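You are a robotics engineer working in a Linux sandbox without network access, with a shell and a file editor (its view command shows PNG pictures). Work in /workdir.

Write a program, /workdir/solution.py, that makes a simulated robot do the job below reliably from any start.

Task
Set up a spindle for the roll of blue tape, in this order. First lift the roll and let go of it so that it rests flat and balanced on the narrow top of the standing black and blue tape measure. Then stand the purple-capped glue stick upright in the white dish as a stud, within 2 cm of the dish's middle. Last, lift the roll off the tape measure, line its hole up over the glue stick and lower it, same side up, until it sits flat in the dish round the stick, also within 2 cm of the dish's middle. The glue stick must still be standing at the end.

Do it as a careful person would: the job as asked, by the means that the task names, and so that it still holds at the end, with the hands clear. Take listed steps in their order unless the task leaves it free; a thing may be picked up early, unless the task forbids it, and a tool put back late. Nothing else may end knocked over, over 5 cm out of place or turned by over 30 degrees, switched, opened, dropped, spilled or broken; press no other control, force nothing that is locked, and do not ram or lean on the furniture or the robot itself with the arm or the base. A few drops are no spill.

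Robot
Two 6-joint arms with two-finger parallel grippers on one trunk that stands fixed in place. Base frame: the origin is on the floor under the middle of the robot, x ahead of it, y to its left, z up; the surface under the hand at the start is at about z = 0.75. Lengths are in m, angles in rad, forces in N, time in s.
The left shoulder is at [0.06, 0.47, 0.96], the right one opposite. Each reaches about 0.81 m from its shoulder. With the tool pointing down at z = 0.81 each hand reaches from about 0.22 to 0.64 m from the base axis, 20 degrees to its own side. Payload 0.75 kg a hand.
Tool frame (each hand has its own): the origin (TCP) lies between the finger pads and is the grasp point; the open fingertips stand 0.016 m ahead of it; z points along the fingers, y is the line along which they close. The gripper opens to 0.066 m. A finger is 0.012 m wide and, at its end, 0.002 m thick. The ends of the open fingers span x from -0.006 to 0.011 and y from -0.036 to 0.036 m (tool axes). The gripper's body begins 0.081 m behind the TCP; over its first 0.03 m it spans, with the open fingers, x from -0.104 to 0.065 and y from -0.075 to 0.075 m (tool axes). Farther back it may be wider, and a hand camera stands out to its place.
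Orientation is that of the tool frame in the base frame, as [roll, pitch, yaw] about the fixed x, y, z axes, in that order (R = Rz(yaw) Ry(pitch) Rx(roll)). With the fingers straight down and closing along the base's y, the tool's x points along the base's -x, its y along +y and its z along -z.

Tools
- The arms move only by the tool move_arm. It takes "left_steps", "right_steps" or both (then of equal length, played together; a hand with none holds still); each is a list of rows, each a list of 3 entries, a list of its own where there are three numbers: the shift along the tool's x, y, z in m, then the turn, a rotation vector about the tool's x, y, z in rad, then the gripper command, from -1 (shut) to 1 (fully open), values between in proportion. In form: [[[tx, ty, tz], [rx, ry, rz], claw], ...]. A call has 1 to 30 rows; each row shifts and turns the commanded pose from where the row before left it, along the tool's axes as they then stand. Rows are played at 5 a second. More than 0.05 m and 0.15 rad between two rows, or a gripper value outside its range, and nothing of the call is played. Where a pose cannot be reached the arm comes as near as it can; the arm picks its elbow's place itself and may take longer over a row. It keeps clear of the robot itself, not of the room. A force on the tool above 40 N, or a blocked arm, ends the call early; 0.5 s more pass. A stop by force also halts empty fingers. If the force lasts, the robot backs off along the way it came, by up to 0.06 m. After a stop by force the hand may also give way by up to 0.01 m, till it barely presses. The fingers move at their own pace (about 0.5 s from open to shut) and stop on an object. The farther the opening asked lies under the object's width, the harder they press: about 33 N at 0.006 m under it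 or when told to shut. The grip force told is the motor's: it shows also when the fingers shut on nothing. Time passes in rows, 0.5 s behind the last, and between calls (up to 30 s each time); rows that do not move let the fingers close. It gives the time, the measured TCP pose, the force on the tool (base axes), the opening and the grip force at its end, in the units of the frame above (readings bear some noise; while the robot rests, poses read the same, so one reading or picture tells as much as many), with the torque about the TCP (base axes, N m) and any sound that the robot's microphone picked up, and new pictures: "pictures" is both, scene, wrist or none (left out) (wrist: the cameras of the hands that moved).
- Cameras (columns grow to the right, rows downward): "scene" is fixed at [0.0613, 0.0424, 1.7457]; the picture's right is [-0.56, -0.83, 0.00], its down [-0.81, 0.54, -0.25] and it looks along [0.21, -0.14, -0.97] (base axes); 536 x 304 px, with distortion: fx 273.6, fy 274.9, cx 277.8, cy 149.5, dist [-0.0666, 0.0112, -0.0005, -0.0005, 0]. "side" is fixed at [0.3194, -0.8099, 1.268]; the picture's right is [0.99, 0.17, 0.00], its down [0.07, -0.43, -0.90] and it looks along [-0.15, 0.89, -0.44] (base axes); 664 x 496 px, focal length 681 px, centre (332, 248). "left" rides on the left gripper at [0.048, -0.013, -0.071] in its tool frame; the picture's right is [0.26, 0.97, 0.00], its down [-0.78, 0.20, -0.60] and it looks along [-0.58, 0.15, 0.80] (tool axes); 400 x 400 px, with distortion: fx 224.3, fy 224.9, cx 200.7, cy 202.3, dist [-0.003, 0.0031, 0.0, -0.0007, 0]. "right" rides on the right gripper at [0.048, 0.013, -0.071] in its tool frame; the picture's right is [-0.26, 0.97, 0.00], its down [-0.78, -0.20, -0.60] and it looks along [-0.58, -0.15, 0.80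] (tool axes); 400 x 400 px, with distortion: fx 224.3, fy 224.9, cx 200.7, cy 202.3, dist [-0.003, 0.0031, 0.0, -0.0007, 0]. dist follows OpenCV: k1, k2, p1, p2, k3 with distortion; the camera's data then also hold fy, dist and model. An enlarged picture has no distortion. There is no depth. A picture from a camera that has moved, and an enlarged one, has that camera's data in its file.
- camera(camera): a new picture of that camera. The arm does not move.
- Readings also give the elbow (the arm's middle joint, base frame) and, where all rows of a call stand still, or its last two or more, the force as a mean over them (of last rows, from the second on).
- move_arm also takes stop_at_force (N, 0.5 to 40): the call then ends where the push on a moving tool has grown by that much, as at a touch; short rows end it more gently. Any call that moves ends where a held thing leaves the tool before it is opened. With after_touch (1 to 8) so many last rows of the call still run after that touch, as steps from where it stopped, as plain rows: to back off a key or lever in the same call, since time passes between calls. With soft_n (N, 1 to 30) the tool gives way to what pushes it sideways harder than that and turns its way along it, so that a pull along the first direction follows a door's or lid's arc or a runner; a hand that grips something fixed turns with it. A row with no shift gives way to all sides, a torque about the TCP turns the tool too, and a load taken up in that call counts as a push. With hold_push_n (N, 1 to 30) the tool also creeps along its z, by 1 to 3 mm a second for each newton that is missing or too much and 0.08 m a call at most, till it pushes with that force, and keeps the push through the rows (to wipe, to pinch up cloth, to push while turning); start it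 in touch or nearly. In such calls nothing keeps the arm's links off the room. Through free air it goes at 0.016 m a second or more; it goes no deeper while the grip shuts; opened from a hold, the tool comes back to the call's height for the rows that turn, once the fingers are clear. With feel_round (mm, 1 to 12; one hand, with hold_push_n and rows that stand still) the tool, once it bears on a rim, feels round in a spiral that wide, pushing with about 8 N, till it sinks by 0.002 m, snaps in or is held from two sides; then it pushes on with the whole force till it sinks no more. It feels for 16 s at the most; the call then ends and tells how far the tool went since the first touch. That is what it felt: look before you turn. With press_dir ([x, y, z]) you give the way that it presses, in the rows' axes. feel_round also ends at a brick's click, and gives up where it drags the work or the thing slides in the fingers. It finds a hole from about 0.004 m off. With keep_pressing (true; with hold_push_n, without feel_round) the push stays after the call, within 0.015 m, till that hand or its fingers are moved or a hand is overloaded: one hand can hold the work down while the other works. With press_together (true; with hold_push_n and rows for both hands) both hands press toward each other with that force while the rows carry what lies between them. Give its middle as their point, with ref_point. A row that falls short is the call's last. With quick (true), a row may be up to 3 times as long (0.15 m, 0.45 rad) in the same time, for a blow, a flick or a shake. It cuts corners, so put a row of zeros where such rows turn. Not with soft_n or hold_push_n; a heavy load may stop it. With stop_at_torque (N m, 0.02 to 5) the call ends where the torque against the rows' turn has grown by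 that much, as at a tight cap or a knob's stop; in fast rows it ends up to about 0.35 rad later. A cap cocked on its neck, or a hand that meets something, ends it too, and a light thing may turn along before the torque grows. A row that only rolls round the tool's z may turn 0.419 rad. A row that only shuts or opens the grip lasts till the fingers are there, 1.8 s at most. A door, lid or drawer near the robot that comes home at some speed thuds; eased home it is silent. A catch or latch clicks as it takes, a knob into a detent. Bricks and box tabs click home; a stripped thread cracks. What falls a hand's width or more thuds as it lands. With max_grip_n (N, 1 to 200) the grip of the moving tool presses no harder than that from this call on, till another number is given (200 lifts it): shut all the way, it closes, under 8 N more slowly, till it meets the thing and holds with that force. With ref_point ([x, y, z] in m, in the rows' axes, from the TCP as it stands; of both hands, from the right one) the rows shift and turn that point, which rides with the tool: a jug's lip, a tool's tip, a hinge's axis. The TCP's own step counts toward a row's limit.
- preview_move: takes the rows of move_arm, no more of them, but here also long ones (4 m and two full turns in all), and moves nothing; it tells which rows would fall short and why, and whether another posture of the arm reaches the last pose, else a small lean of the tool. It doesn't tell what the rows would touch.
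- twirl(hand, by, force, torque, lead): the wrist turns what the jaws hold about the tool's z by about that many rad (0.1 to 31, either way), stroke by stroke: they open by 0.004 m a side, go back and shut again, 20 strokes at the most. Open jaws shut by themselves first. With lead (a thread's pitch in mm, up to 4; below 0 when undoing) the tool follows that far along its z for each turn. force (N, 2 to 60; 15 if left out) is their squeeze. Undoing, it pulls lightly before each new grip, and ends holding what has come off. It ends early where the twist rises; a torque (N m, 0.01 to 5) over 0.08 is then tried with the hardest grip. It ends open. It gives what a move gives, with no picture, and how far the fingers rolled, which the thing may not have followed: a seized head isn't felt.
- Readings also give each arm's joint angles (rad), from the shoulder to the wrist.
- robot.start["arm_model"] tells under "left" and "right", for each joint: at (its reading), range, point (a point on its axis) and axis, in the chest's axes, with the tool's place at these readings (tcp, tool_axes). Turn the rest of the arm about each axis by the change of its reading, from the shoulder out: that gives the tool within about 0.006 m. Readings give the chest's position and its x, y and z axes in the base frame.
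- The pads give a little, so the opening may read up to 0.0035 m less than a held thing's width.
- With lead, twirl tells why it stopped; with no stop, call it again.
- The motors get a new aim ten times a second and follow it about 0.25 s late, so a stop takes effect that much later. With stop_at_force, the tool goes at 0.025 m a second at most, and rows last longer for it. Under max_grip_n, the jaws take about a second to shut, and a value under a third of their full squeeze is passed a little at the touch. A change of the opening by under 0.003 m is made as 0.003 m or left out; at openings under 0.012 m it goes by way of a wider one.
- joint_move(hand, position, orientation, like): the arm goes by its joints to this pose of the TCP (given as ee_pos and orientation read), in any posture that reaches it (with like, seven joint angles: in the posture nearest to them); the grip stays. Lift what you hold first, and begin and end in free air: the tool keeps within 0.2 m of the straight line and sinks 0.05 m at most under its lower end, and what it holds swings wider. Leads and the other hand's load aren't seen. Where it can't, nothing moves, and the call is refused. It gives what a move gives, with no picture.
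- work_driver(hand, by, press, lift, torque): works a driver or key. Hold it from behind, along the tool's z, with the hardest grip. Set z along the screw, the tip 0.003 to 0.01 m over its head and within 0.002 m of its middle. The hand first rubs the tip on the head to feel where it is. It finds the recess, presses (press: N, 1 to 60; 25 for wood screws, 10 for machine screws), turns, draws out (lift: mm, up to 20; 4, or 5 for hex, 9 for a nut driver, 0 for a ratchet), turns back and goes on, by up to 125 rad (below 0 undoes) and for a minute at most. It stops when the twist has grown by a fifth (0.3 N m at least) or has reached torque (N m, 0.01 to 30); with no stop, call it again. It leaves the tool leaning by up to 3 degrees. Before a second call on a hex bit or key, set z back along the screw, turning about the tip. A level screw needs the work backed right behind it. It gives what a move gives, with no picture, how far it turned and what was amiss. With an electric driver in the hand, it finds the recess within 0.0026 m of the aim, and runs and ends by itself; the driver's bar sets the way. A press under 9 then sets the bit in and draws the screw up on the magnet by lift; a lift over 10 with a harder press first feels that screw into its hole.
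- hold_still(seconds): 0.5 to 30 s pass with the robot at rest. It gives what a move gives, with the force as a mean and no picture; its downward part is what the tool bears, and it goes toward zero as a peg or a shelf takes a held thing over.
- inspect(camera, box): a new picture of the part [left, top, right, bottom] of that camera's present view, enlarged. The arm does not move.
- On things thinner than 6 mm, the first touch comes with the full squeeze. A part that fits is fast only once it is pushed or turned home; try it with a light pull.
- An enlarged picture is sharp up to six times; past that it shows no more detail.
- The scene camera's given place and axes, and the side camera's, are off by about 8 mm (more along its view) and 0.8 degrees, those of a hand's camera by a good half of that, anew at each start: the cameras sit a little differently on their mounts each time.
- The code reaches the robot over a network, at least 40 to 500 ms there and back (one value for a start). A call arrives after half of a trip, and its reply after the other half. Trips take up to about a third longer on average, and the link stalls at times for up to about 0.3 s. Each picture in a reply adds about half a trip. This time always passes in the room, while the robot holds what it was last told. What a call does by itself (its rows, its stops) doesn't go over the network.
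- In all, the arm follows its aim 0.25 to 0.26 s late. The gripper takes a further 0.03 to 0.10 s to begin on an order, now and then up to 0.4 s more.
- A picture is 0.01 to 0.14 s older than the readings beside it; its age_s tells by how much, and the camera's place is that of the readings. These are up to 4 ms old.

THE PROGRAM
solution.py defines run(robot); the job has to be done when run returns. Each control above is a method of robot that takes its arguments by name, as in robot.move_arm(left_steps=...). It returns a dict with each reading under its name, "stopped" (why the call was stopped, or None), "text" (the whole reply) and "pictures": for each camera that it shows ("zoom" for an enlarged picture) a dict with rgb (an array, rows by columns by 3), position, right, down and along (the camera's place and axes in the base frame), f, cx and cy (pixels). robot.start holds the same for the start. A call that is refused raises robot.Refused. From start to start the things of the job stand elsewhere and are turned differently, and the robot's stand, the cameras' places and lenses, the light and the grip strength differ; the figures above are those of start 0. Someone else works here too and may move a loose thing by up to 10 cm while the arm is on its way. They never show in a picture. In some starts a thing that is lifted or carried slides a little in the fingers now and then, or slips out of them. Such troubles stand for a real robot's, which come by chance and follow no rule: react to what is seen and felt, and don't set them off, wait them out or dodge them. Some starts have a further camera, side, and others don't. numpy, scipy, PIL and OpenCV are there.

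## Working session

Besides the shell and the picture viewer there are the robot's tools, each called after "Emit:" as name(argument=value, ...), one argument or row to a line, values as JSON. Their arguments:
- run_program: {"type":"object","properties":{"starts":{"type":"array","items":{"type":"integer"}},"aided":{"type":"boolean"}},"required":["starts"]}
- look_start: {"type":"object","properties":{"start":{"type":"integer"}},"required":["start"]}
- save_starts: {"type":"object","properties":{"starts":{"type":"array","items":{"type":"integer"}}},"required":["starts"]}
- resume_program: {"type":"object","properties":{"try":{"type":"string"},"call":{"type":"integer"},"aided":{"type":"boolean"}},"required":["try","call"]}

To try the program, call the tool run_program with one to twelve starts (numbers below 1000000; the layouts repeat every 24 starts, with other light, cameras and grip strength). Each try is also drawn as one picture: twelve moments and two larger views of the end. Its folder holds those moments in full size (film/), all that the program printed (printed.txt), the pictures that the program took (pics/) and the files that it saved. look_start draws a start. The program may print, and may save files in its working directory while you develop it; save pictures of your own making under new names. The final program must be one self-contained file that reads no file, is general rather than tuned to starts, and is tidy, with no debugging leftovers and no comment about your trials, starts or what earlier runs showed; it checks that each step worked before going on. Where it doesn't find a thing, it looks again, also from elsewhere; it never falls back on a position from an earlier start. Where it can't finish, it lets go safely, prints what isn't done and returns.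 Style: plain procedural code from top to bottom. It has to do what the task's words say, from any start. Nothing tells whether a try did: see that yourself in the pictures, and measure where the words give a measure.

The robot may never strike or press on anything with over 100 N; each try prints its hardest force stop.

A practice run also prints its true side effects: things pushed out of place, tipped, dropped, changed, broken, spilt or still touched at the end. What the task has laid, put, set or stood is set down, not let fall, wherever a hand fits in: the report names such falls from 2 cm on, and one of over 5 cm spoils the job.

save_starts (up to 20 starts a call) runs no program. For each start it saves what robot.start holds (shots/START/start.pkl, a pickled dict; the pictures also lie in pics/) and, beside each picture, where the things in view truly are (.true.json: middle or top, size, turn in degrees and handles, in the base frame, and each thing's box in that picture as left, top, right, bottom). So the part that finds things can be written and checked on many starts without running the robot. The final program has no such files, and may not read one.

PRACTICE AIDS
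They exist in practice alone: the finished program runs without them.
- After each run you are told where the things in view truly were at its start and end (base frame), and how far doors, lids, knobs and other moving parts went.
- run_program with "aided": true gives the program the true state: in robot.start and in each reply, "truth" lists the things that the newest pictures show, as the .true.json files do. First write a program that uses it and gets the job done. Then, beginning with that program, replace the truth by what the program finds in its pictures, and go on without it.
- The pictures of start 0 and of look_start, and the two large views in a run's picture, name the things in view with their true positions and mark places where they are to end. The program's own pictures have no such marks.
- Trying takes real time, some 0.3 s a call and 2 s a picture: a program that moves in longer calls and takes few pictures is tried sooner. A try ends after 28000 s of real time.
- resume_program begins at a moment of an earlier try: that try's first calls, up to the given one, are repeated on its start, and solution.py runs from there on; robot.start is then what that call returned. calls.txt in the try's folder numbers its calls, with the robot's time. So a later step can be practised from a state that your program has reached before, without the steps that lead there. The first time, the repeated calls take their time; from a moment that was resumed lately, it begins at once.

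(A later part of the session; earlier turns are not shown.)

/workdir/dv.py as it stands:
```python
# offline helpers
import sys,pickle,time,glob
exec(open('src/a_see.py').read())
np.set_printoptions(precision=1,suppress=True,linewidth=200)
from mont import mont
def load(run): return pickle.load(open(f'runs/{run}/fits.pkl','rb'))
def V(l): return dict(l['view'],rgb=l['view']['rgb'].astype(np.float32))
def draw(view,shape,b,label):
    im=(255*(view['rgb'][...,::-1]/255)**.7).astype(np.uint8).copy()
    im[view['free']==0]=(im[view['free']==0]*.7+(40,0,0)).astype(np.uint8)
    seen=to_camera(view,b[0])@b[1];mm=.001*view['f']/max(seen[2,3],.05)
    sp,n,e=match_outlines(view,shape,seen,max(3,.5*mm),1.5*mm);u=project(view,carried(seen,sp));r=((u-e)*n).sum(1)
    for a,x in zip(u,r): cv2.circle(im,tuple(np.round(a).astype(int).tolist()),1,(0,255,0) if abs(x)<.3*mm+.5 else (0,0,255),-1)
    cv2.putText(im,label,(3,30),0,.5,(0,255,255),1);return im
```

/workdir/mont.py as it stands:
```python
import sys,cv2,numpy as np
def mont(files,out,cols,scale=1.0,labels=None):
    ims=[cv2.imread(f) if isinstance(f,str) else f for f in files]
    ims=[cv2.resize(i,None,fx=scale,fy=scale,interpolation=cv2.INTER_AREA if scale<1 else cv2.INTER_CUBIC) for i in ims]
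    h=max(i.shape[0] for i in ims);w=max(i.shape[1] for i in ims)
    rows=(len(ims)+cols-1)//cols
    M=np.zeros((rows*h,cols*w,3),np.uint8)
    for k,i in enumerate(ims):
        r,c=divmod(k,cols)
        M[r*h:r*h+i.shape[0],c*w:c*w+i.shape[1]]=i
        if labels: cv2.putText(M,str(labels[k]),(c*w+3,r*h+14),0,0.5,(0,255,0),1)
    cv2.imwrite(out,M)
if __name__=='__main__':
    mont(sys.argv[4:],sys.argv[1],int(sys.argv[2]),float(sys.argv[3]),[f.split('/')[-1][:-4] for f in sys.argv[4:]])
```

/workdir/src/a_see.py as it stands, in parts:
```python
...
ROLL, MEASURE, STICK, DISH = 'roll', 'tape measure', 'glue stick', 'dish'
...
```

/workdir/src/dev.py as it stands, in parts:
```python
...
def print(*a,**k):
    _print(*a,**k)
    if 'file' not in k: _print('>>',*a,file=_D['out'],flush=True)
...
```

```bash
cd /workdir && cat src/dev.py && cat lg.sh && cat slides.py seatstat.py && ls runs
```

```text
# ======================= development wrapper (not part of the final program)
import pickle as _pk, traceback as _tb, sys as _sys, time as _time
np.set_printoptions(precision=1, suppress=True, linewidth=200)
_TN={ROLL:'insulating tape',MEASURE:'tape measure',STICK:'glue stick',DISH:'trinket dish'}
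_D=dict(truth={},log=[],n=0,out=open('dev.txt','w'),calls=0,w=None)
def _p(*a): print(*a,file=_D['out'],flush=True)
_print=print
def print(*a,**k):
    _print(*a,**k)
    if 'file' not in k: _print('>>',*a,file=_D['out'],flush=True)
class _Spy:
    def __init__(s,r): s.r=r; s.start=r.start; s.Refused=r.Refused; s.note(r.start)
    def note(s,o):
        t=o.get('truth')
        if isinstance(t,dict): t=t.get('things')
        for x in t or []: _D['truth'][x['name']]=dict(x,call=_D['calls'])
    def __getattr__(s,k):
        def f(**a):
            _D['calls']+=1
            o=getattr(s.r,k)(**a); s.note(o)
            if o.get('stopped'): _p('   STOPPED',o['stopped'],'|',o['text'][:200].replace('\n',' '))
            elif 'sound' in o.get('text','').lower(): _p('   SOUND',[l for l in o['text'].split('\n') if 'sound' in l.lower()])
            return o
        return f
def _tr(name):
    t=_D['truth'].get(_TN.get(name))
    return '' if not t else f"T[{t['call']}] {np.array(t['centre'])*1e3} tilt {t.get('tilt')} yaw {t.get('yaw')}"
def _rv(T): return np.degrees(Rotation.from_matrix(T[:3,:3]).as_rotvec())
_fit=fit
def _draw(view,shape,b,label):
    im=(255*(view['rgb'][...,::-1]/255)**.7).astype(np.uint8).copy()
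    im[view['free']==0]=(im[view['free']==0]*.7+(40,0,0)).astype(np.uint8)
    seen=to_camera(view,b[0])@b[1];mm=.001*view['f']/max(seen[2,3],.05)
    try:
        sp,n,e=match_outlines(view,shape,seen,max(3,.5*mm),1.5*mm);u=project(view,carried(seen,sp));r=((u-e)*n).sum(1)
        for a,x in zip(u,r): cv2.circle(im,tuple(np.round(a).astype(int).tolist()),1,(0,255,0) if abs(x)<.3*mm+.5 else (0,0,255),-1)
    except Exception as ex: label+=' ERR'
    cv2.putText(im,label,(3,14),0,.5,(0,255,255),1);return im
def _note(view,shape,belief,b,q,who):
    name=next((n for n in SHAPES if SHAPES[n] is shape),STICK if shape is FALLEN_STICK else 'other');k=_D['n'];_D['n']+=1
    cv2.imwrite(f'd{k:03}.jpg',_draw(view,shape,b,f'{k} {who} {name} {q:.2f}'))
    _D['log'].append(dict(k=k,who=who,name=name,shape=shape if name=='other' or shape is FALLEN_STICK else None,view=dict(view,rgb=view['rgb'].astype(np.uint8)),prior=belief,post=b,share=q,truth=dict(_D['truth']),call=_D['calls']))
    rel=inv(view['base']@b[0])@b[1];rel0=inv(view['base']@belief[0])@belief[1]
    _p(f"  fit{k} c{_D['calls']} {who} {name} q={q:.2f} pose {b[1][:3,3]*1e3} tilt {tilt(b[1]):.1f} rel {rel[:3,3]*1e3} d {(rel-rel0)[:3,3]*1e3} bend {b[0][:3,3]*1e3} {_rv(b[0])} {_tr(name)}")
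def fit(view,shape,belief,*a,**k):
    b,q=_fit(view,shape,belief,*a,**k);who=_sys._getframe(1).f_code.co_name
    _note(view,shape,belief,b,q,who)
    return b,q
_move=move
def move(w,hand,goal,*a,**k):
    _D['w']=w;r=_move(w,hand,goal,*a,**k);T=tool(w,hand);o=goal[:2,3]-SHOULDER[hand][:2];H=frame(turn=np.arctan2(o[1],o[0])*UP)[:3,:3]
    fr=_sys._getframe(1);who=fr.f_code.co_name
    if who=='creep': who=fr.f_back.f_code.co_name;short=T[2,3]-goal[2,3];goal=fr.f_locals['goal'];who+=f' short {short*1e3:.1f}'
    _p(f"c{_D['calls']} t{w['reading']['clock']:.0f} {who} {hand[0]} at {T[:3,3]*1e3} err {H.T@(T[:3,3]-goal[:3,3])*1e3} rot {H.T@_rv(T@inv(goal))} gap {w['reading'][hand+'_finger_gap']*1e3:.1f} F {H.T@w['reading'][hand+'_wrist_force']}")
    return r
_run=run
def run(robot):
    t0=_time.process_time()
    try: _run(_Spy(robot))
    except Exception:
        _print('EXC',_tb.format_exc().strip().split('\n')[-1],[f.name for f in _tb.extract_tb(_sys.exc_info()[2])][2:]);_p(_tb.format_exc())
    finally:
        _pk.dump(_D['log'],open('fits.pkl','wb'));_print('calls',_D['calls'],'fits',_D['n'],'cpu',round(_time.process_time()-t0))
#!/bin/bash
# lg.sh run pattern before after [nth]
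n=$(grep -n -- "$2" runs/$1/dev.txt | sed -n "${5:-1}p" | cut -d: -f1)
a=$((n-$3)); [ $a -lt 1 ] && a=1
sed -n "${a},$((n+$4))p" runs/$1/dev.txt | sed -e 's/ bend \[[^]]*\] \[[^]]*\]//' -e 's/ rel \[[^]]*\]//' -e 's/  */ /g' -e 's/\[ /[/g' | cut -c1-190
exec(open('dv.py').read())
for f in sorted(glob.glob(sys.argv[1]+'/fits.pkl')):
    L=pickle.load(open(f,'rb'));s=[];last=None
    for l in L:
        if l['who']=='check_grasp' and l['share']>.55:
            d=(l['post'][1]-l['prior'][1])[:3,3]*1e3;a=np.degrees(np.arccos(np.clip(l['post'][1][:3,2]@l['prior'][1][:3,2],-1,1)))
            if last is not None and np.allclose(last,l['prior'][1]) and (norm(d)>1.2 or a>2): s.append(f"c{l['call']} {l['name'][:4]} {d} {a:.0f}deg z={l['post'][1][2,3]*1e3:.0f}")
            last=l['post'][1]
    t=open(f.replace('fits.pkl','dev.txt')).read()
    print(f.split('/')[1],'SLIP'*t.count('left the tool'),'; '.join(s))
exec(open('dv.py').read())
for f in sorted(glob.glob(sys.argv[1]+'/fits.pkl')):
    L=pickle.load(open(f,'rb'));tm=None
    for l in L:
        if l['name']==MEASURE and l['who']=='follow' and l['share']>.55: tm=l
        if l['who']=='confirm' and l['name']==ROLL and l['prior'][1][2,3]>.8 and tm:
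            T=l['truth'];r=T.get('insulating tape');m=T.get('tape measure')
            if not r: continue
            M=frame(m['centre'],np.radians(m['yaw'])*UP);tr=(inv(M)@[*r['centre'],1])[:3]*1e3
            P=tm['post'][1];rel=inv(P)@l['post'][1];rel0=inv(P)@l['prior'][1]
            print(f.split('/')[1].ljust(12),f"q {l['share']:.2f} true",tr,'tilt',r['tilt'],'| before',rel0[:3,3]*1e3,'after',rel[:3,3]*1e3,'axis',np.degrees(M[:3,:3].T@l['post'][1][:3,2])[:2])
003_start24
004_start24
005_start0
005_start24
005_start4
005_start5
005_start7
005_start9
006_start22
006_start30
006_start38
007_start4
007_start5
008_start0
008_start4
008_start5
008_start7
009_start0
009_start4
009_start5
009_start7
010_start4
010_start5
011_start1
011_start2
011_start4
011_start5
012_start2
013_start1
013_start2
013_start3
013_start6
013_start8
013_start9
014_start1
014_start10
014_start11
014_start12
014_start13
014_start14
014_start15
014_start9
015_start9
016_start9
017_start9
```

View /workdir/start0/pics/000_side.png

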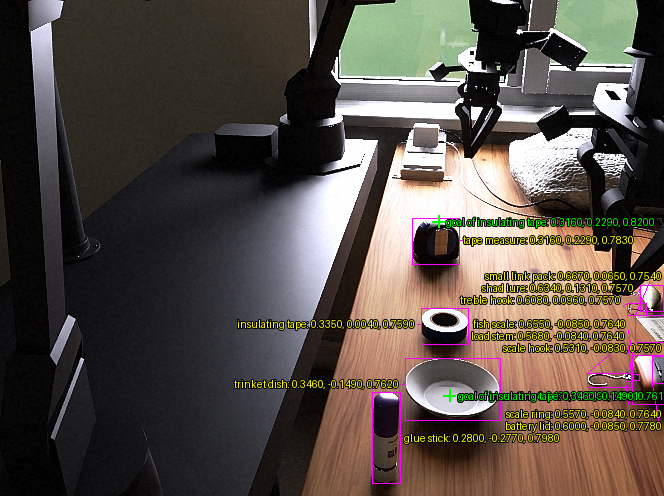

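```bash
cd /workdir && ls runs/014_start14 | grep -v '^d[0-9]' ; ls runs/014_start14/film; cat runs/014_start14/printed.txt | cut -c1-200; ./lg.sh 014_start14 "^c251 " 12 45; cat dv.py; cat src/probe.py
```

```text
calls.txt
dev.txt
film
film.png
fits.pkl
pics
printed.txt
solution.py
00_0s.png
01_17s.png
02_43s.png
03_59s.png
04_82s.png
05_98s.png
06_126s.png
07_150s.png
08_185s.png
09_223s.png
10_281s.png
11_313s.png
roll by left cost 0.45 lean 10
touch at -1.8
roll put on tape measure: off [-0.7 -2.8 -2.2] mm, tilt 3.3
glue stick by right cost 0.00 lean 0
touch at 1.9
glue stick put on dish: off [0.4 0.3 1.8] mm, tilt 0.6
roll by right cost 1.83 lean 25
touch at -1.3
roll put on glue stick: off [-1.2 -3.8  0.6] mm, tilt 0.2
The spindle is set up.
calls 287 fits 135 cpu 13
 fit100 c239 follow glue stick q=0.84 pose [299.1 -231.2 806. ] tilt 0.0 d [-0.1 -0.3 -0.1] T[239] [300. -237. 806.] tilt 0 yaw -126.0
c240 t265 sink r at [299.5 -236.6 893.1] err [1. 0.8 -0.1] rot [-0. -0.1 0.1] gap 60.9 F [2.1 1.6 7.5]
 fit101 c241 check_grasp roll q=0.93 pose [1.2 -0.1 13.2] tilt 155.3 d [0. 0. -0.] T[241] [301. -234. 876.] tilt 0 yaw 85.0
 fit102 c242 follow glue stick q=0.74 pose [299.2 -231.1 806. ] tilt 0.0 d [-0. -0.5 0. ] T[242] [300. -237. 806.] tilt 0 yaw -126.0
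c243 t267 line_up short -0.5 r at [299.3 -237.4 891.1] err [0.2 0.9 106.9] rot [-0. -0.1 0.2] gap 60.9 F [1.4 0.3 5.5]
c244 t268 line_up short 0.2 r at [299.1 -237.6 889.8] err [-0.1 0.9 105.6] rot [-0. -0.1 0.2] gap 60.9 F [2.5 0.2 7. ]
c245 t269 line_up short 0.4 r at [299.8 -238.3 888.7] err [-0.1 -0.1 104.5] rot [-0. -0.1 0.2] gap 60.9 F [2.5 0.8 7.7]
c246 t271 lower short 1.3 r at [300.1 -238.2 878. ] err [0.2 -0.2 93.8] rot [-0. -0.1 0.2] gap 60.9 F [2.3 0. 7.6]
c247 t272 lower short -1.8 r at [299.9 -238.5 864.2] err [-0.1 -0.3 80. ] rot [-0. -0.1 0.1] gap 60.9 F [3. -0.2 7. ]
c248 t274 lower short -1.4 r at [299.7 -238.2 850.8] err [-0.1 0.1 66.6] rot [-0. -0.2 0.1] gap 60.9 F [3.1 -1.1 7. ]
c249 t275 lower short 1.0 r at [299.9 -237.7 839.8] err [0.4 0.3 55.6] rot [0.1 -0.2 0.3] gap 60.9 F [3.3 -1.1 5.9]
c250 t276 lower short 0.9 r at [299.8 -237.9 828.7] err [0.2 0.2 44.5] rot [0.1 -0.1 0. ] gap 60.9 F [3.4 -3.3 4.7]
c251 t278 lower short -1.5 r at [300.2 -237.3 815.2] err [0.9 0.4 31. ] rot [0.1 -0.2 0.4] gap 60.9 F [2.9 -1.7 2.5]
c252 t279 lower short -0.1 r at [298.8 -238.4 803.1] err [-0.9 0.6 18.9] rot [0.1 0.6 0.3] gap 60.9 F [-1.5 -1.4 2.4]
c253 t281 lower short 1.7 r at [300.4 -238.2 792.8] err [0.4 -0.4 8.6] rot [-0.1 0.5 0.5] gap 60.9 F [-1.2 -0.9 1.6]
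c254 t282 lower short 1.1 r at [301.2 -238.4 790.4] err [0.9 -1.1 6.2] rot [-0.2 0.2 0.2] gap 60.9 F [0.7 -1. -0.1]
c255 t283 lower short 0.8 r at [301.3 -238.4 787.7] err [0.9 -1.2 3.5] rot [-0.3 0. 0.1] gap 60.9 F [0.3 -1. 2.2]
c256 t284 lower short 2.3 r at [302.3 -238. 786.5] err [1.9 -1.6 2.3] rot [-0.4 -0.4 -0.1] gap 60.9 F [-4.1 1.1 9. ]
c257 t285 lower short 1.5 r at [302.1 -238.8 784.5] err [1.2 -2. 0.3] rot [0.1 -0.2 -0.7] gap 60.9 F [-5.3 1. 9.6]
c258 t286 lower short 1.9 r at [302.5 -238. 782.9] err [2.1 -1.7 -1.3] rot [-0.1 -0.6 -0.4] gap 60.9 F [-7.7 1.4 14.9]
c259 t287 put short -4.0 r at [301.5 -238.5 782.9] err [1. -1.4 -1.3] rot [0.3 -0.2 -0.6] gap 60.9 F [0.3 -1.9 4.8]
>> touch at -1.3
c261 t289 rise r at [297.8 -240.3 780.2] err [-2.1 0.9 -5.1] rot [0.3 0.8 -0.1] gap 65.6 F [4.5 -3. -1.2]
c262 t290 rise r at [297.3 -240.8 780.2] err [-2.8 0.9 -4. ] rot [0.1 0.9 0. ] gap 66.0 F [8. -4.2 -6.1]
c263 t291 rise r at [297.6 -240.1 782. ] err [-2.1 1.2 -2.2] rot [-0.3 0.6 0.6] gap 66.0 F [7.1 -1.7 -6.2]
c264 t292 rise r at [299.9 -238.8 786.2] err [0.5 0.5 0.2] rot [-0.3 -0.2 0.3] gap 66.0 F [9.3 -0.5 -6.3]
c265 t293 rise r at [300.3 -238.6 790.8] err [0.9 0.4 -0.3] rot [0.2 -0.4 -0.3] gap 66.0 F [10.8 -0.7 -5.8]
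c266 t294 rise r at [299.4 -241. 799.4] err [-1.4 -0.7 -0.9] rot [0.6 0.1 -0.9] gap 66.0 F [7.5 1.8 -3.4]
c267 t296 rise r at [297.3 -242.5 816. ] err [-4. -0.4 -1.5] rot [-0.4 0.7 0.3] gap 66.0 F [-2.2 1.7 -5.9]
c268 t297 rise r at [299.9 -240. 835.5] err [-0.3 -0.4 -0.5] rot [-0.2 -0. 0.5] gap 66.0 F [-1.7 1.3 -9.7]
c269 t298 rise r at [299.6 -240.1 855. ] err [-0.6 -0.2 -0.5] rot [0.1 -0.3 -0.1] gap 66.0 F [-1.6 1. -11.5]
c270 t300 rise r at [299.6 -238.9 875.2] err [0.2 0.6 0.2] rot [-0.1 -0.3 -0.1] gap 66.0 F [-2. -0.7 -9.9]
c271 t301 rise r at [298.3 -239.1 894.1] err [-0.9 1.4 0.4] rot [-0. 0.3 -0. ] gap 66.0 F [-0.9 0.4 -10.3]
 fit103 c272 confirm glue stick q=0.90 pose [296. -218.5 806.2] tilt 1.2 d [-6.7 12.2 2.8] T[272] [297. -223. 806.] tilt 0 yaw -120.0
 fit104 c272 confirm roll q=0.96 pose [294.8 -222.3 767.6] tilt 0.2 d [-4. 10.9 -0.5] T[272] [297. -227. 767.] tilt 0 yaw 93.0
 fit105 c272 confirm dish q=0.74 pose [295.4 -223.3 760.7] tilt 2.8 d [-2.2 9.7 2.5] T[272] [297. -229. 762.] tilt 0 yaw -45.0
>> roll put on glue stick: off [-1.2 -3.8 0.6] mm, tilt 0.2
c273 t305 travel r at [298.2 -495.9 1031.8] err [-2.3 3.8 1.8] rot [1.8 -0.7 0.3] gap 66.0 F [-10.2 1.6 -7.1]
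 fit106 c275 search dish q=0.83 pose [308.9 -242.4 761.9] tilt 0.1 d [2.4 -1.8 19.7] T[275] [297. -229. 762.] tilt 0 yaw -45.0
 fit107 c275 search dish q=0.81 pose [294.5 -253.7 761.9] tilt 0.1 d [-20.9 -5.4 20.1] T[275] [297. -229. 762.] tilt 0 yaw -45.0
 fit108 c275 search dish q=0.86 pose [329.5 -239.1 761.9] tilt 0.0 d [22.6 16.1 15.4] T[275] [297. -229. 762.] tilt 0 yaw -45.0
 fit109 c276 search glue stick q=0.68 pose [306. -232.5 806. ] tilt 0.0 d [1.5 2.6 0.2] T[276] [297. -223. 806.] tilt 0 yaw -120.0
 fit110 c276 search glue stick q=0.68 pose [308.6 -244.3 806. ] tilt 0.0 d [-7.6 14.3 0.8] T[276] [297. -223. 806.] tilt 0 yaw -120.0
 fit111 c276 search glue stick q=0.68 pose [294.1 -227.4 806. ] tilt 0.0 d [-4.2 -12.3 0.9] T[276] [297. -223. 806.] tilt 0 yaw -120.0
 fit112 c277 search glue stick q=0.66 pose [305.1 -232.5 806. ] tilt 0.0 d [0.9 1.8 0.4] T[277] [297. -223. 806.] tilt 0 yaw -120.0
 fit113 c277 search glue stick q=0.61 pose [309.9 -244.4 806. ] tilt 0.0 d [-6.2 15.8 0.9] T[277] [297. -223. 806.] tilt 0 yaw -120.0
 fit114 c277 search glue stick q=0.65 pose [302.4 -220.6 806. ] tilt 0.0 d [10. -10. 0.1] T[277] [297. -223. 806.] tilt 0 yaw -120.0
 fit115 c278 search glue stick q=0.65 pose [306. -232.5 806. ] tilt 0.0 d [1.5 2.5 0.4] T[278] [297. -223. 806.] tilt 0 yaw -120.0
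 fit116 c278 search glue stick q=0.62 pose [308.7 -244.4 806. ] tilt 0.0 d [-7.6 14.3 1. ] T[278] [297. -223. 806.] tilt 0 yaw -120.0
 fit117 c278 search glue stick q=0.68 pose [294.2 -227.5 806. ] tilt 0.0 d [-4.2 -12.3 1. ] T[278] [297. -223. 806.] tilt 0 yaw -120.0
 fit118 c279 search glue stick q=0.13 pose [299.5 -246.5 769.5] tilt 90.0 d [4. -6.8 -0.3] T[279] [297. -223. 806.] tilt 0 yaw -120.0
 fit119 c279 search glue stick q=0.28 pose [326.2 -271.9 762. ] tilt 90.0 d [-0.9 -0.5 0.1] T[279] [297. -223. 806.] tilt 0 yaw -120.0
 fit120 c279 search glue stick q=0.25 pose [307.8 -233.6 769.5] tilt 90.0 d [2. 0.4 0.7] T[279] [297. -223. 806.] tilt 0 yaw -120.0
 fit121 c280 search glue stick q=0.22 pose [301.9 -237.9 769.5] tilt 90.0 d [0. 0.5 0.2] T[280] [297. -223. 806.] tilt 0 yaw -120.0
 fit122 c280 search glue stick q=0.21 pose [335. -262. 762.] tilt 90.0 d [-0.1 -1. -0.3] T[280] [297. -223. 806.] tilt 0 yaw -120.0
 fit123 c280 search glue stick q=0.26 pose [322.8 -271.3 762. ] tilt 90.0 d [2.5 -1.6 -0.5] T[280] [297. -223. 806.] tilt 0 yaw -120.0
 fit124 c281 search glue stick q=0.22 pose [299.9 -243.5 769.5] tilt 90.0 d [-8.1 3.3 1.6] T[281] [297. -223. 806.] tilt 0 yaw -120.0
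 fit125 c281 search glue stick q=0.29 pose [326.2 -271.6 762. ] tilt 90.0 d [-1.8 -0.8 -0.3] T[281] [297. -223. 806.] tilt 0 yaw -120.0
# offline helpers
import sys,pickle,time,glob
exec(open('src/a_see.py').read())
np.set_printoptions(precision=1,suppress=True,linewidth=200)
from mont import mont
def load(run): return pickle.load(open(f'runs/{run}/fits.pkl','rb'))
def V(l): return dict(l['view'],rgb=l['view']['rgb'].astype(np.float32))
def draw(view,shape,b,label):
    im=(255*(view['rgb'][...,::-1]/255)**.7).astype(np.uint8).copy()
    im[view['free']==0]=(im[view['free']==0]*.7+(40,0,0)).astype(np.uint8)
    seen=to_camera(view,b[0])@b[1];mm=.001*view['f']/max(seen[2,3],.05)
    sp,n,e=match_outlines(view,shape,seen,max(3,.5*mm),1.5*mm);u=project(view,carried(seen,sp));r=((u-e)*n).sum(1)
    for a,x in zip(u,r): cv2.circle(im,tuple(np.round(a).astype(int).tolist()),1,(0,255,0) if abs(x)<.3*mm+.5 else (0,0,255),-1)
    cv2.putText(im,label,(3,30),0,.5,(0,255,255),1);return im

np.set_printoptions(precision=1, suppress=True, linewidth=200)
def run(robot):
    w = dict(robot=robot, reading=robot.start, claw=dict(left=-1,right=1), bend={}, pose={}, held=None, friction=[6.0], done=0)
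    def st(tag):
        r=robot.camera(camera='left');t=r['truth'];t=t.get('things') if isinstance(t,dict) else t
        rd=w['reading']
        print(tag,np.array(rd['left_ee_pos'])*1e3,rd['left_finger_gap'],rd['left_wrist_force'],[(x['name'][:4],x['centre'],x.get('tilt'),x.get('yaw')) for x in t if x['name'] in('insulating tape','tape measure')])
    st('start')
    set_claw(w,'left',1);st('open')
    s=tool(w,'left')
    for i in range(3):
        risen=height_over(w,'left',s);move(w,'left',raised(s,risen+np.clip(risen,.004,.02)),pace=.01);st('rise')
```

```bash
cd /workdir && sed -n 240,274p runs/014_start14/calls.txt | cut -c1-260; ls runs/014_start14/pics | tail -12; python3 - <<'E'
exec(open('dv.py').read())
L=load('014_start14')
for l in L[96:106]:
    print(l['k'],l['call'],l['who'],{k:(v['centre'],v.get('tilt'),v['call']) for k,v in l['truth'].items() if k in('insulating tape','glue stick','trinket dish')})
E
```

```text
240 265.2 s move_arm
241 265.5 s inspect
242 266.1 s inspect
243 267.2 s move_arm
244 268.3 s move_arm
245 269.3 s move_arm
246 270.7 s move_arm
247 272.1 s move_arm
248 273.5 s move_arm
249 274.9 s move_arm
250 276.3 s move_arm
251 277.8 s move_arm
252 279.2 s move_arm
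253 280.6 s move_arm
254 281.7 s move_arm
255 282.7 s move_arm
256 283.7 s move_arm
257 284.9 s move_arm
258 285.9 s move_arm
259 286.9 s move_arm
260 288.3 s move_arm
261 289.3 s move_arm
262 290.3 s move_arm
263 291.3 s move_arm
264 292.3 s move_arm
265 293.3 s move_arm
266 294.3 s move_arm
267 295.5 s move_arm
268 296.9 s move_arm
269 298.4 s move_arm
270 299.8 s move_arm
271 300.9 s move_arm
272 301.2 s inspect
273 304.7 s move_arm
274 305.1 s inspect
318_zoom.json
318_zoom.png
319_zoom.json
319_zoom.png
320_zoom.json
320_zoom.png
322_zoom.json
322_zoom.png
323_zoom.json
323_zoom.png
324_zoom.json
324_zoom.png
96 233 follow {'insulating tape': ([0.302, -0.238, 0.912], 1, 233), 'glue stick': ([0.3, -0.237, 0.806], 0, 233), 'trinket dish': ([0.299, -0.238, 0.762], 0, 233)}
97 235 check_grasp {'insulating tape': ([0.301, -0.236, 0.9], 1, 235), 'glue stick': ([0.3, -0.237, 0.806], 0, 235), 'trinket dish': ([0.299, -0.238, 0.762], 0, 235)}
98 236 follow {'insulating tape': ([0.3, -0.236, 0.9], 1, 236), 'glue stick': ([0.3, -0.237, 0.806], 0, 236), 'trinket dish': ([0.299, -0.238, 0.762], 0, 236)}
99 238 check_grasp {'insulating tape': ([0.3, -0.236, 0.885], 0, 238), 'glue stick': ([0.3, -0.237, 0.806], 0, 238), 'trinket dish': ([0.299, -0.238, 0.762], 0, 238)}
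100 239 follow {'insulating tape': ([0.3, -0.236, 0.885], 0, 239), 'glue stick': ([0.3, -0.237, 0.806], 0, 239), 'trinket dish': ([0.299, -0.238, 0.762], 0, 239)}
101 241 check_grasp {'insulating tape': ([0.301, -0.234, 0.876], 0, 241), 'glue stick': ([0.3, -0.237, 0.806], 0, 241), 'trinket dish': ([0.299, -0.238, 0.762], 0, 241)}
102 242 follow {'insulating tape': ([0.301, -0.234, 0.876], 0, 242), 'glue stick': ([0.3, -0.237, 0.806], 0, 242), 'trinket dish': ([0.299, -0.238, 0.762], 0, 242)}
103 272 confirm {'insulating tape': ([0.297, -0.227, 0.767], 0, 272), 'glue stick': ([0.297, -0.223, 0.806], 0, 272), 'trinket dish': ([0.297, -0.229, 0.762], 0, 272)}
104 272 confirm {'insulating tape': ([0.297, -0.227, 0.767], 0, 272), 'glue stick': ([0.297, -0.223, 0.806], 0, 272), 'trinket dish': ([0.297, -0.229, 0.762], 0, 272)}
105 272 confirm {'insulating tape': ([0.297, -0.227, 0.767], 0, 272), 'glue stick': ([0.297, -0.223, 0.806], 0, 272), 'trinket dish': ([0.297, -0.229, 0.762], 0, 272)}
```

```bash
cd /workdir && python3 slides.py 'runs/0*' 2>&1 | cut -c1-330; grep -l "left the tool" runs/*/dev.txt
```

```text
007_start4  
007_start5  c138 glue [-0.6  0.4 -0.9] 5deg z=8
008_start0  
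008_start4  c100 glue [ 0.1 -0.   2.5] 0deg z=13
008_start5  
008_start7  
009_start0  c99 glue [ 0.1 -0.   1.6] 0deg z=10; c161 roll [-0.1  0.   4.6] 1deg z=18
009_start4 SLIP 
009_start5  
009_start7  c102 glue [0.3 0.  0.5] 3deg z=10; c106 glue [-0.6  0.   1.5] 0deg z=11; c169 roll [ 1.8 -0.   3.1] 1deg z=15; c216 roll [-0.3 -0.   4.6] 0deg z=18
010_start4  c135 glue [-0.2 -0.1  1.5] 0deg z=10; c258 roll [3.4 0.1 5. ] 1deg z=18; c342 glue [-0.1 -0.   3.3] 1deg z=13; c420 glue [-0.2  0.1  3.3] 1deg z=12; c490 glue [-0.1 -0.   1.4] 2deg z=10
010_start5  
011_start1  
011_start2  
011_start4  c161 glue [0.1 0.  2.1] 0deg z=12; c167 glue [0.  0.  2.1] 0deg z=14
011_start5  
013_start1  
013_start2 SLIP c64 roll [2.  0.  6.4] 0deg z=19; c376 roll [0.6 0.1 5.2] 1deg z=19; c454 roll [0.5 0.  0.2] 2deg z=14; c608 roll [0.  0.  3.5] 0deg z=17; c847 roll [-0.5  0.   5.8] 3deg z=20
013_start3  
013_start6  c263 roll [ 1.9 -0.   3.3] 1deg z=17
013_start8  
013_start9  
014_start1  
014_start10  
014_start11  
014_start12 SLIP c129 roll [0.1 0.  2. ] 1deg z=14; c131 roll [0.9 0.  4.6] 0deg z=19; c417 roll [ 2.   0.  10.3] 2deg z=22; c420 roll [ 0.8 -0.1  3.2] 1deg z=25
014_start13  c54 roll [1.6 0.3 2.3] 0deg z=16; c222 roll [ 1.6  0.  12. ] 3deg z=24; c297 roll [0.6 0.  5.5] 2deg z=17
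014_start14  
014_start15  c48 roll [-0.2 -0.   7.1] 1deg z=21
014_start9  
runs/009_start4/dev.txt
runs/013_start2/dev.txt
runs/014_start12/dev.txt
```

```bash
cd /workdir && ./lg.sh 009_start4 "left the tool" 14 6; echo ======; ./lg.sh 013_start2 "left the tool" 16 4; echo =====; ./lg.sh 014_start12 "left the tool" 22 4
```

```text
 fit49 c140 follow roll q=0.92 pose [283.4 113. 824.9] tilt 1.6 d [-0.1 1. -0.1] T[140] [283. 107. 826.] tilt 1 yaw -169.0
c141 t166 sink r at [283.8 107.4 870.6] err [0.5 -2.6 0.9] rot [0.3 -0. -0.2] gap 65.9 F [5.6 -0.9 5.3]
 fit50 c142 follow roll q=0.92 pose [283.2 113.2 824.9] tilt 1.7 d [-0. 0.3 -0.1] T[142] [283. 107. 826.] tilt 1 yaw -169.0
c143 t167 line_up short -0.4 r at [282.5 107.3 868.7] err [-0. -1.8 31.5] rot [0.4 -0. -0.3] gap 65.9 F [5.9 -0.9 5.3]
c144 t168 line_up short -0.4 r at [280.9 107.3 866.8] err [-0.6 -0.3 29.6] rot [0.4 -0. -0.3] gap 65.9 F [6.3 -0.7 5.1]
c145 t170 lower short -0.4 r at [280.9 108.1 854.4] err [0.1 -0. 17.2] rot [0.4 0.1 -0.2] gap 65.9 F [8.2 -0.4 4.7]
c146 t171 lower short -0.2 r at [280.7 107.3 849.2] err [-0.7 -0.1 12. ] rot [0.3 0.4 -0.3] gap 65.9 F [-3. -1. 3.9]
c147 t172 lower short 0.5 r at [280.9 108.5 844.7] err [0.5 0.1 7.5] rot [0.3 0.2 -0.3] gap 65.9 F [1.4 -0.6 5.3]
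c148 t173 lower short 0.7 r at [280.9 108.7 840.4] err [0.7 0.2 3.2] rot [0.4 0.1 -0.2] gap 65.9 F [6.9 0.3 5.3]
c149 t174 lower short 0.8 r at [280.6 108.4 838. ] err [0.3 0.4 0.8] rot [0.4 -0. -0.2] gap 65.9 F [7.2 1. 5.5]
 fit51 c151 check_grasp roll q=0.84 pose [2. -0.1 13.4] tilt 153.8 d [-1. 0. 0.5] T[151] [283. 108. 826.] tilt 2 yaw -169.0
c152 t178 rise r at [279. 103.8 875.7] err [-5.1 0.1 -32.4] rot [0. 3.1 -0.1] gap 60.8 F [-4. 0.1 -9. ]
c153 t179 rise r at [280.6 108.3 908.2] err [-0.3 0.2 0.1] rot [-0. 0.4 -0.2] gap 60.8 F [-0.1 1.2 -7.4]
 fit52 c154 check_grasp roll q=0.86 pose [1.9 -0.1 13.6] tilt 154.1 d [-0.1 -0. 0.2] T[154] [282. 107. 897.] tilt 2 yaw -169.0
 STOPPED stopped in row 6 (right hand): the held thing left the tool; the commanded pose is now the measured one | clock: 182.1 left_ee_pos: [0.2976, 0.5002, 1.0281] left_orientation: [-3.09
c155 t182 travel r at [289.1 -24.4 921.7] err [-35.8 450.1 -14.6] rot [2.3 0.2 93.3] gap 0.0 F [-1.1 -6.3 -2.3]
c156 t187 travel r at [317.1 -469.1 930.9] err [1. 6. -5.4] rot [1.3 0.3 0.4] gap 0.0 F [11.2 4. -1.7]
Traceback (most recent call last):
 File "solution.py", line 782, in run
 try: _run(_Spy(robot))
 ~~~~^^^^^^^^^^^^^
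======
c835 t834 rise l at [262.4 -5. 772.5] err [-0.8 -0. -3.9] rot [-0. 0.3 0.4] gap 60.1 F [17.5 0.8 -7.1]
c836 t835 rise l at [262.7 -5.7 774.9] err [0. 0. -1.6] rot [-0. 0. 0.2] gap 60.1 F [16.9 -0.2 -8. ]
c837 t836 rise l at [262.7 -5.2 777.4] err [-0.5 0.2 -1.5] rot [0. 0.1 -0.2] gap 60.1 F [6.1 -0.1 -10.6]
c838 t836 rise l at [262.5 -5.2 782.9] err [-0.5 0. -0.1] rot [0. 0.2 -0.2] gap 60.1 F [5.6 0.4 -9.1]
c839 t837 rise l at [262.2 -5.3 793.5] err [-0.6 -0.3 -0.5] rot [-0. 0. -0.2] gap 60.1 F [-1.2 -0.6 -9.6]
c840 t839 rise l at [262.3 -5.6 813.1] err [-0.2 -0.3 -0.4] rot [0.1 0.2 0.1] gap 60.1 F [-2.6 0.2 -9.8]
c841 t840 rise l at [262.2 -5.5 833.4] err [-0.4 -0.4 0.3] rot [0.1 0.2 0.2] gap 60.1 F [-2.2 0.3 -10.1]
c842 t841 rise l at [262.2 -5.7 853.2] err [-0.2 -0.5 -0.2] rot [0.1 -0.4 -0.1] gap 60.1 F [-3.2 -0.4 -10.4]
c843 t842 rise l at [262.4 -6.1 873.2] err [0.3 -0.4 0. ] rot [0.2 0.1 -0.2] gap 60.1 F [-1.9 -1.4 -9.4]
c844 t844 rise l at [262.8 -5.8 893.8] err [0.1 0.1 0.6] rot [-0.1 0.1 -0.2] gap 60.1 F [-1.7 -0.6 -10.2]
 fit345 c845 check_grasp roll q=0.97 pose [0.4 0.1 14. ] tilt 179.7 d [-0. -0. 0.1] T[845] [260. -5. 882.] tilt 0 yaw 163.0
c846 t848 travel l at [423.3 360.4 900.4] err [-2.9 -4.5 -0.1] rot [-2.9 0. 0.1] gap 58.8 F [-8.4 -0.1 -7.4]
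 fit346 c847 check_grasp roll q=0.96 pose [-0.1 0.1 19.8] tilt 177.8 d [-0.5 0. 5.8] T[847] [421. 360. 881.] tilt 3 yaw -165.0
 fit347 c849 search tape measure q=0.72 pose [410.9 289.9 783. ] tilt 0.0 d [-0.4 0.3 0.1] T[849] [408. 287. 783.] tilt 1 yaw 141.0
 fit348 c849 search tape measure q=0.20 pose [409.4 314.9 783. ] tilt 0.0 d [1.7 1.6 3.1] T[849] [408. 287. 783.] tilt 1 yaw 141.0
 fit349 c849 search tape measure q=0.23 pose [399.8 325.3 783. ] tilt 0.0 d [-0.9 0.9 -1.2] T[849] [408. 287. 783.] tilt 1 yaw 141.0
 STOPPED stopped in row 6 (left hand): the held thing left the tool; the commanded pose is now the measured one | clock: 851.8 left_ee_pos: [0.4002, 0.24, 0.913] left_orientation: [3.129, 0.
>> Trying again: the roll is not in the fingers.
c853 t858 travel l at [299.1 499.5 1023.1] err [-1. -0.4 -6.9] rot [-0.7 1.2 -0.4] gap 65.7 F [1. -1. -10.]
 fit350 c855 search dish q=0.93 pose [317. -180.2 761.9] tilt 0.0 d [-1.5 3.9 16.5] T[855] [321. -175. 762.] tilt 0 yaw 123.0
 fit351 c855 search dish q=0.92 pose [315. -206.1 761.9] tilt 0.0 d [20. -25. 21.2] T[855] [321. -175. 762.] tilt 0 yaw 123.0
=====
c113 t137 rise l at [309.3 -11.2 773.6] err [0. 0. -4.] rot [-0. 0. -0.1] gap 59.0 F [8.3 -0.9 3.3]
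c114 t138 rise l at [308.8 -9.8 773.7] err [-1.5 0.2 -3.9] rot [-0. 0.4 -0.2] gap 59.0 F [3.3 -0.5 0.4]
c115 t139 rise l at [308.4 -8.7 773.7] err [-2.6 0.4 -4. ] rot [-0. 0.8 0.2] gap 59.0 F [4.3 -0.6 -1.1]
c116 t140 rise l at [308.7 -8.4 773.8] err [-2.8 0.8 -3.9] rot [0.1 0.8 0.2] gap 59.0 F [-8.7 0.6 -2.3]
c117 t141 rise l at [309.7 -10.7 774.5] err [-0.3 0.6 -3.3] rot [0.1 0.1 -0.1] gap 59.0 F [20.1 0.5 -4.8]
c118 t142 rise l at [309.2 -10.1 774.3] err [-1. 0.4 -4.2] rot [-0. 0.3 -0.1] gap 59.0 F [9.1 0.2 -7.4]
c119 t143 rise l at [308.9 -9.7 774.7] err [-1.5 0.3 -3.6] rot [-0. 0.4 -0.1] gap 59.0 F [18.6 0.3 -8.3]
c120 t144 rise l at [308.3 -9.6 778. ] err [-1.9 -0.2 -0.7] rot [-0. 0.4 -0.1] gap 59.0 F [6.2 -0.4 -9.2]
c121 t145 rise l at [309. -10.9 782.3] err [-0.4 -0.1 -0.1] rot [-0. 0. 0.3] gap 59.0 F [6.2 -0. -8.7]
c122 t146 rise l at [308.9 -10.7 789.1] err [-0.6 -0.1 -1.9] rot [-0. 0. 0.3] gap 59.0 F [0.3 0.1 -9.7]
c123 t148 rise l at [308.5 -11.5 806.2] err [-0.1 -0.8 1.6] rot [-0. 0. -0.4] gap 58.8 F [4.4 0.1 -7.7]
c124 t150 rise l at [308.4 -11.3 825.5] err [-0.3 -0.8 -0.7] rot [0. -0.1 -0.1] gap 58.8 F [4.6 0.2 -9.6]
c125 t151 rise l at [308.4 -11. 844.3] err [-0.6 -0.7 -1.2] rot [0. -0.1 -0. ] gap 58.8 F [-3.2 -0.1 -9.4]
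c126 t152 rise l at [309. -11.6 863.6] err [0.2 -0.5 -0.7] rot [-0. 0.5 -0. ] gap 58.8 F [-3.2 -1.3 -9.8]
c127 t154 rise l at [309. -11. 884.2] err [-0.3 -0.2 0.6] rot [0. -0.1 0.1] gap 58.8 F [-0.8 -0.3 -9.6]
c128 t155 rise l at [309.1 -11.3 898.1] err [-0. -0.2 0. ] rot [0. -0.1 0.1] gap 58.8 F [-2.8 -0.6 -10.1]
 fit36 c129 check_grasp roll q=1.00 pose [1.1 0.1 14.4] tilt 175.6 d [0.1 0. 2. ] T[129] [313. -1. 882.] tilt 1 yaw 41.0
c130 t159 travel l at [510.2 208.8 923.4] err [0.6 -1.4 19.4] rot [-2.1 -1.9 0. ] gap 58.8 F [-22.3 -0.9 -4.7]
 fit37 c131 check_grasp roll q=0.99 pose [2. 0.2 19. ] tilt 175.8 d [0.9 0. 4.6] T[131] [510. 214. 903.] tilt 4 yaw 64.0
 fit38 c133 search tape measure q=0.85 pose [449.7 122.2 783. ] tilt 0.0 d [-2.7 -0.4 -1.2] T[133] [449. 126. 783.] tilt 1 yaw -108.0
 fit39 c133 search tape measure q=0.22 pose [458.7 116.3 783. ] tilt 0.0 d [3.2 0.7 -2.6] T[133] [449. 126. 783.] tilt 1 yaw -108.0
 fit40 c133 search tape measure q=0.14 pose [462.3 97.6 783. ] tilt 0.0 d [5.4 2.6 -2.3] T[133] [449. 126. 783.] tilt 1 yaw -108.0
 STOPPED stopped in row 8 (left hand): the held thing left the tool; the commanded pose is now the measured one | clock: 163.5 left_ee_pos: [0.4305, 0.0486, 0.906] left_orientation: [-3.135,
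>> Setback: the roll is not in the fingers.
c136 t170 travel l at [301.3 499.6 1023.8] err [1.2 -0.6 -6.2] rot [-1.2 0.8 -0.1] gap 65.9 F [6.6 0.3 -4.7]
 fit41 c138 search dish q=1.00 pose [462. -297.5 762. ] tilt 0.0 d [-0.7 0.4 5.6] T[138] [455. -299. 762.] tilt 0 yaw -176.0
 fit42 c138 search dish q=1.00 pose [455.7 -278.9 762. ] tilt 0.0 d [-25.1 14.9 1.6] T[138] [455. -299. 762.] tilt 0 yaw -176.0
```

```bash
cd /workdir && python3 - <<'E'
exec(open('dv.py').read())
ims=[]
for run in ('014_start9','014_start12'):
    L=load(run)
    sel=[l for l in L if l['name']==ROLL and l['who']=='follow' and l['share']>.6]
    for l in sel[:2]+sel[-4:-2]+sel[-2:]:
        t=l['truth']['insulating tape']
        im=(255*(l['view']['rgb'][...,::-1]/255)**.6).astype(np.uint8).copy()
        cv2.putText(im,f"{run} k{l['k']} tilt {t['tilt']} yaw {t['yaw']}",(3,20),0,.55,(0,255,255),1)
        f=f'v/r{len(ims)}.png';cv2.imwrite(f,im);ims.append(f)
print(ims,im.shape)
import subprocess;subprocess.run(['python3','mont.py','v/a.png','4','0.9']+ims)
E
```

```text
['v/r0.png', 'v/r1.png', 'v/r2.png', 'v/r3.png', 'v/r4.png', 'v/r5.png', 'v/r6.png', 'v/r7.png', 'v/r8.png', 'v/r9.png', 'v/r10.png', 'v/r11.png'] (400, 400, 3)
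```

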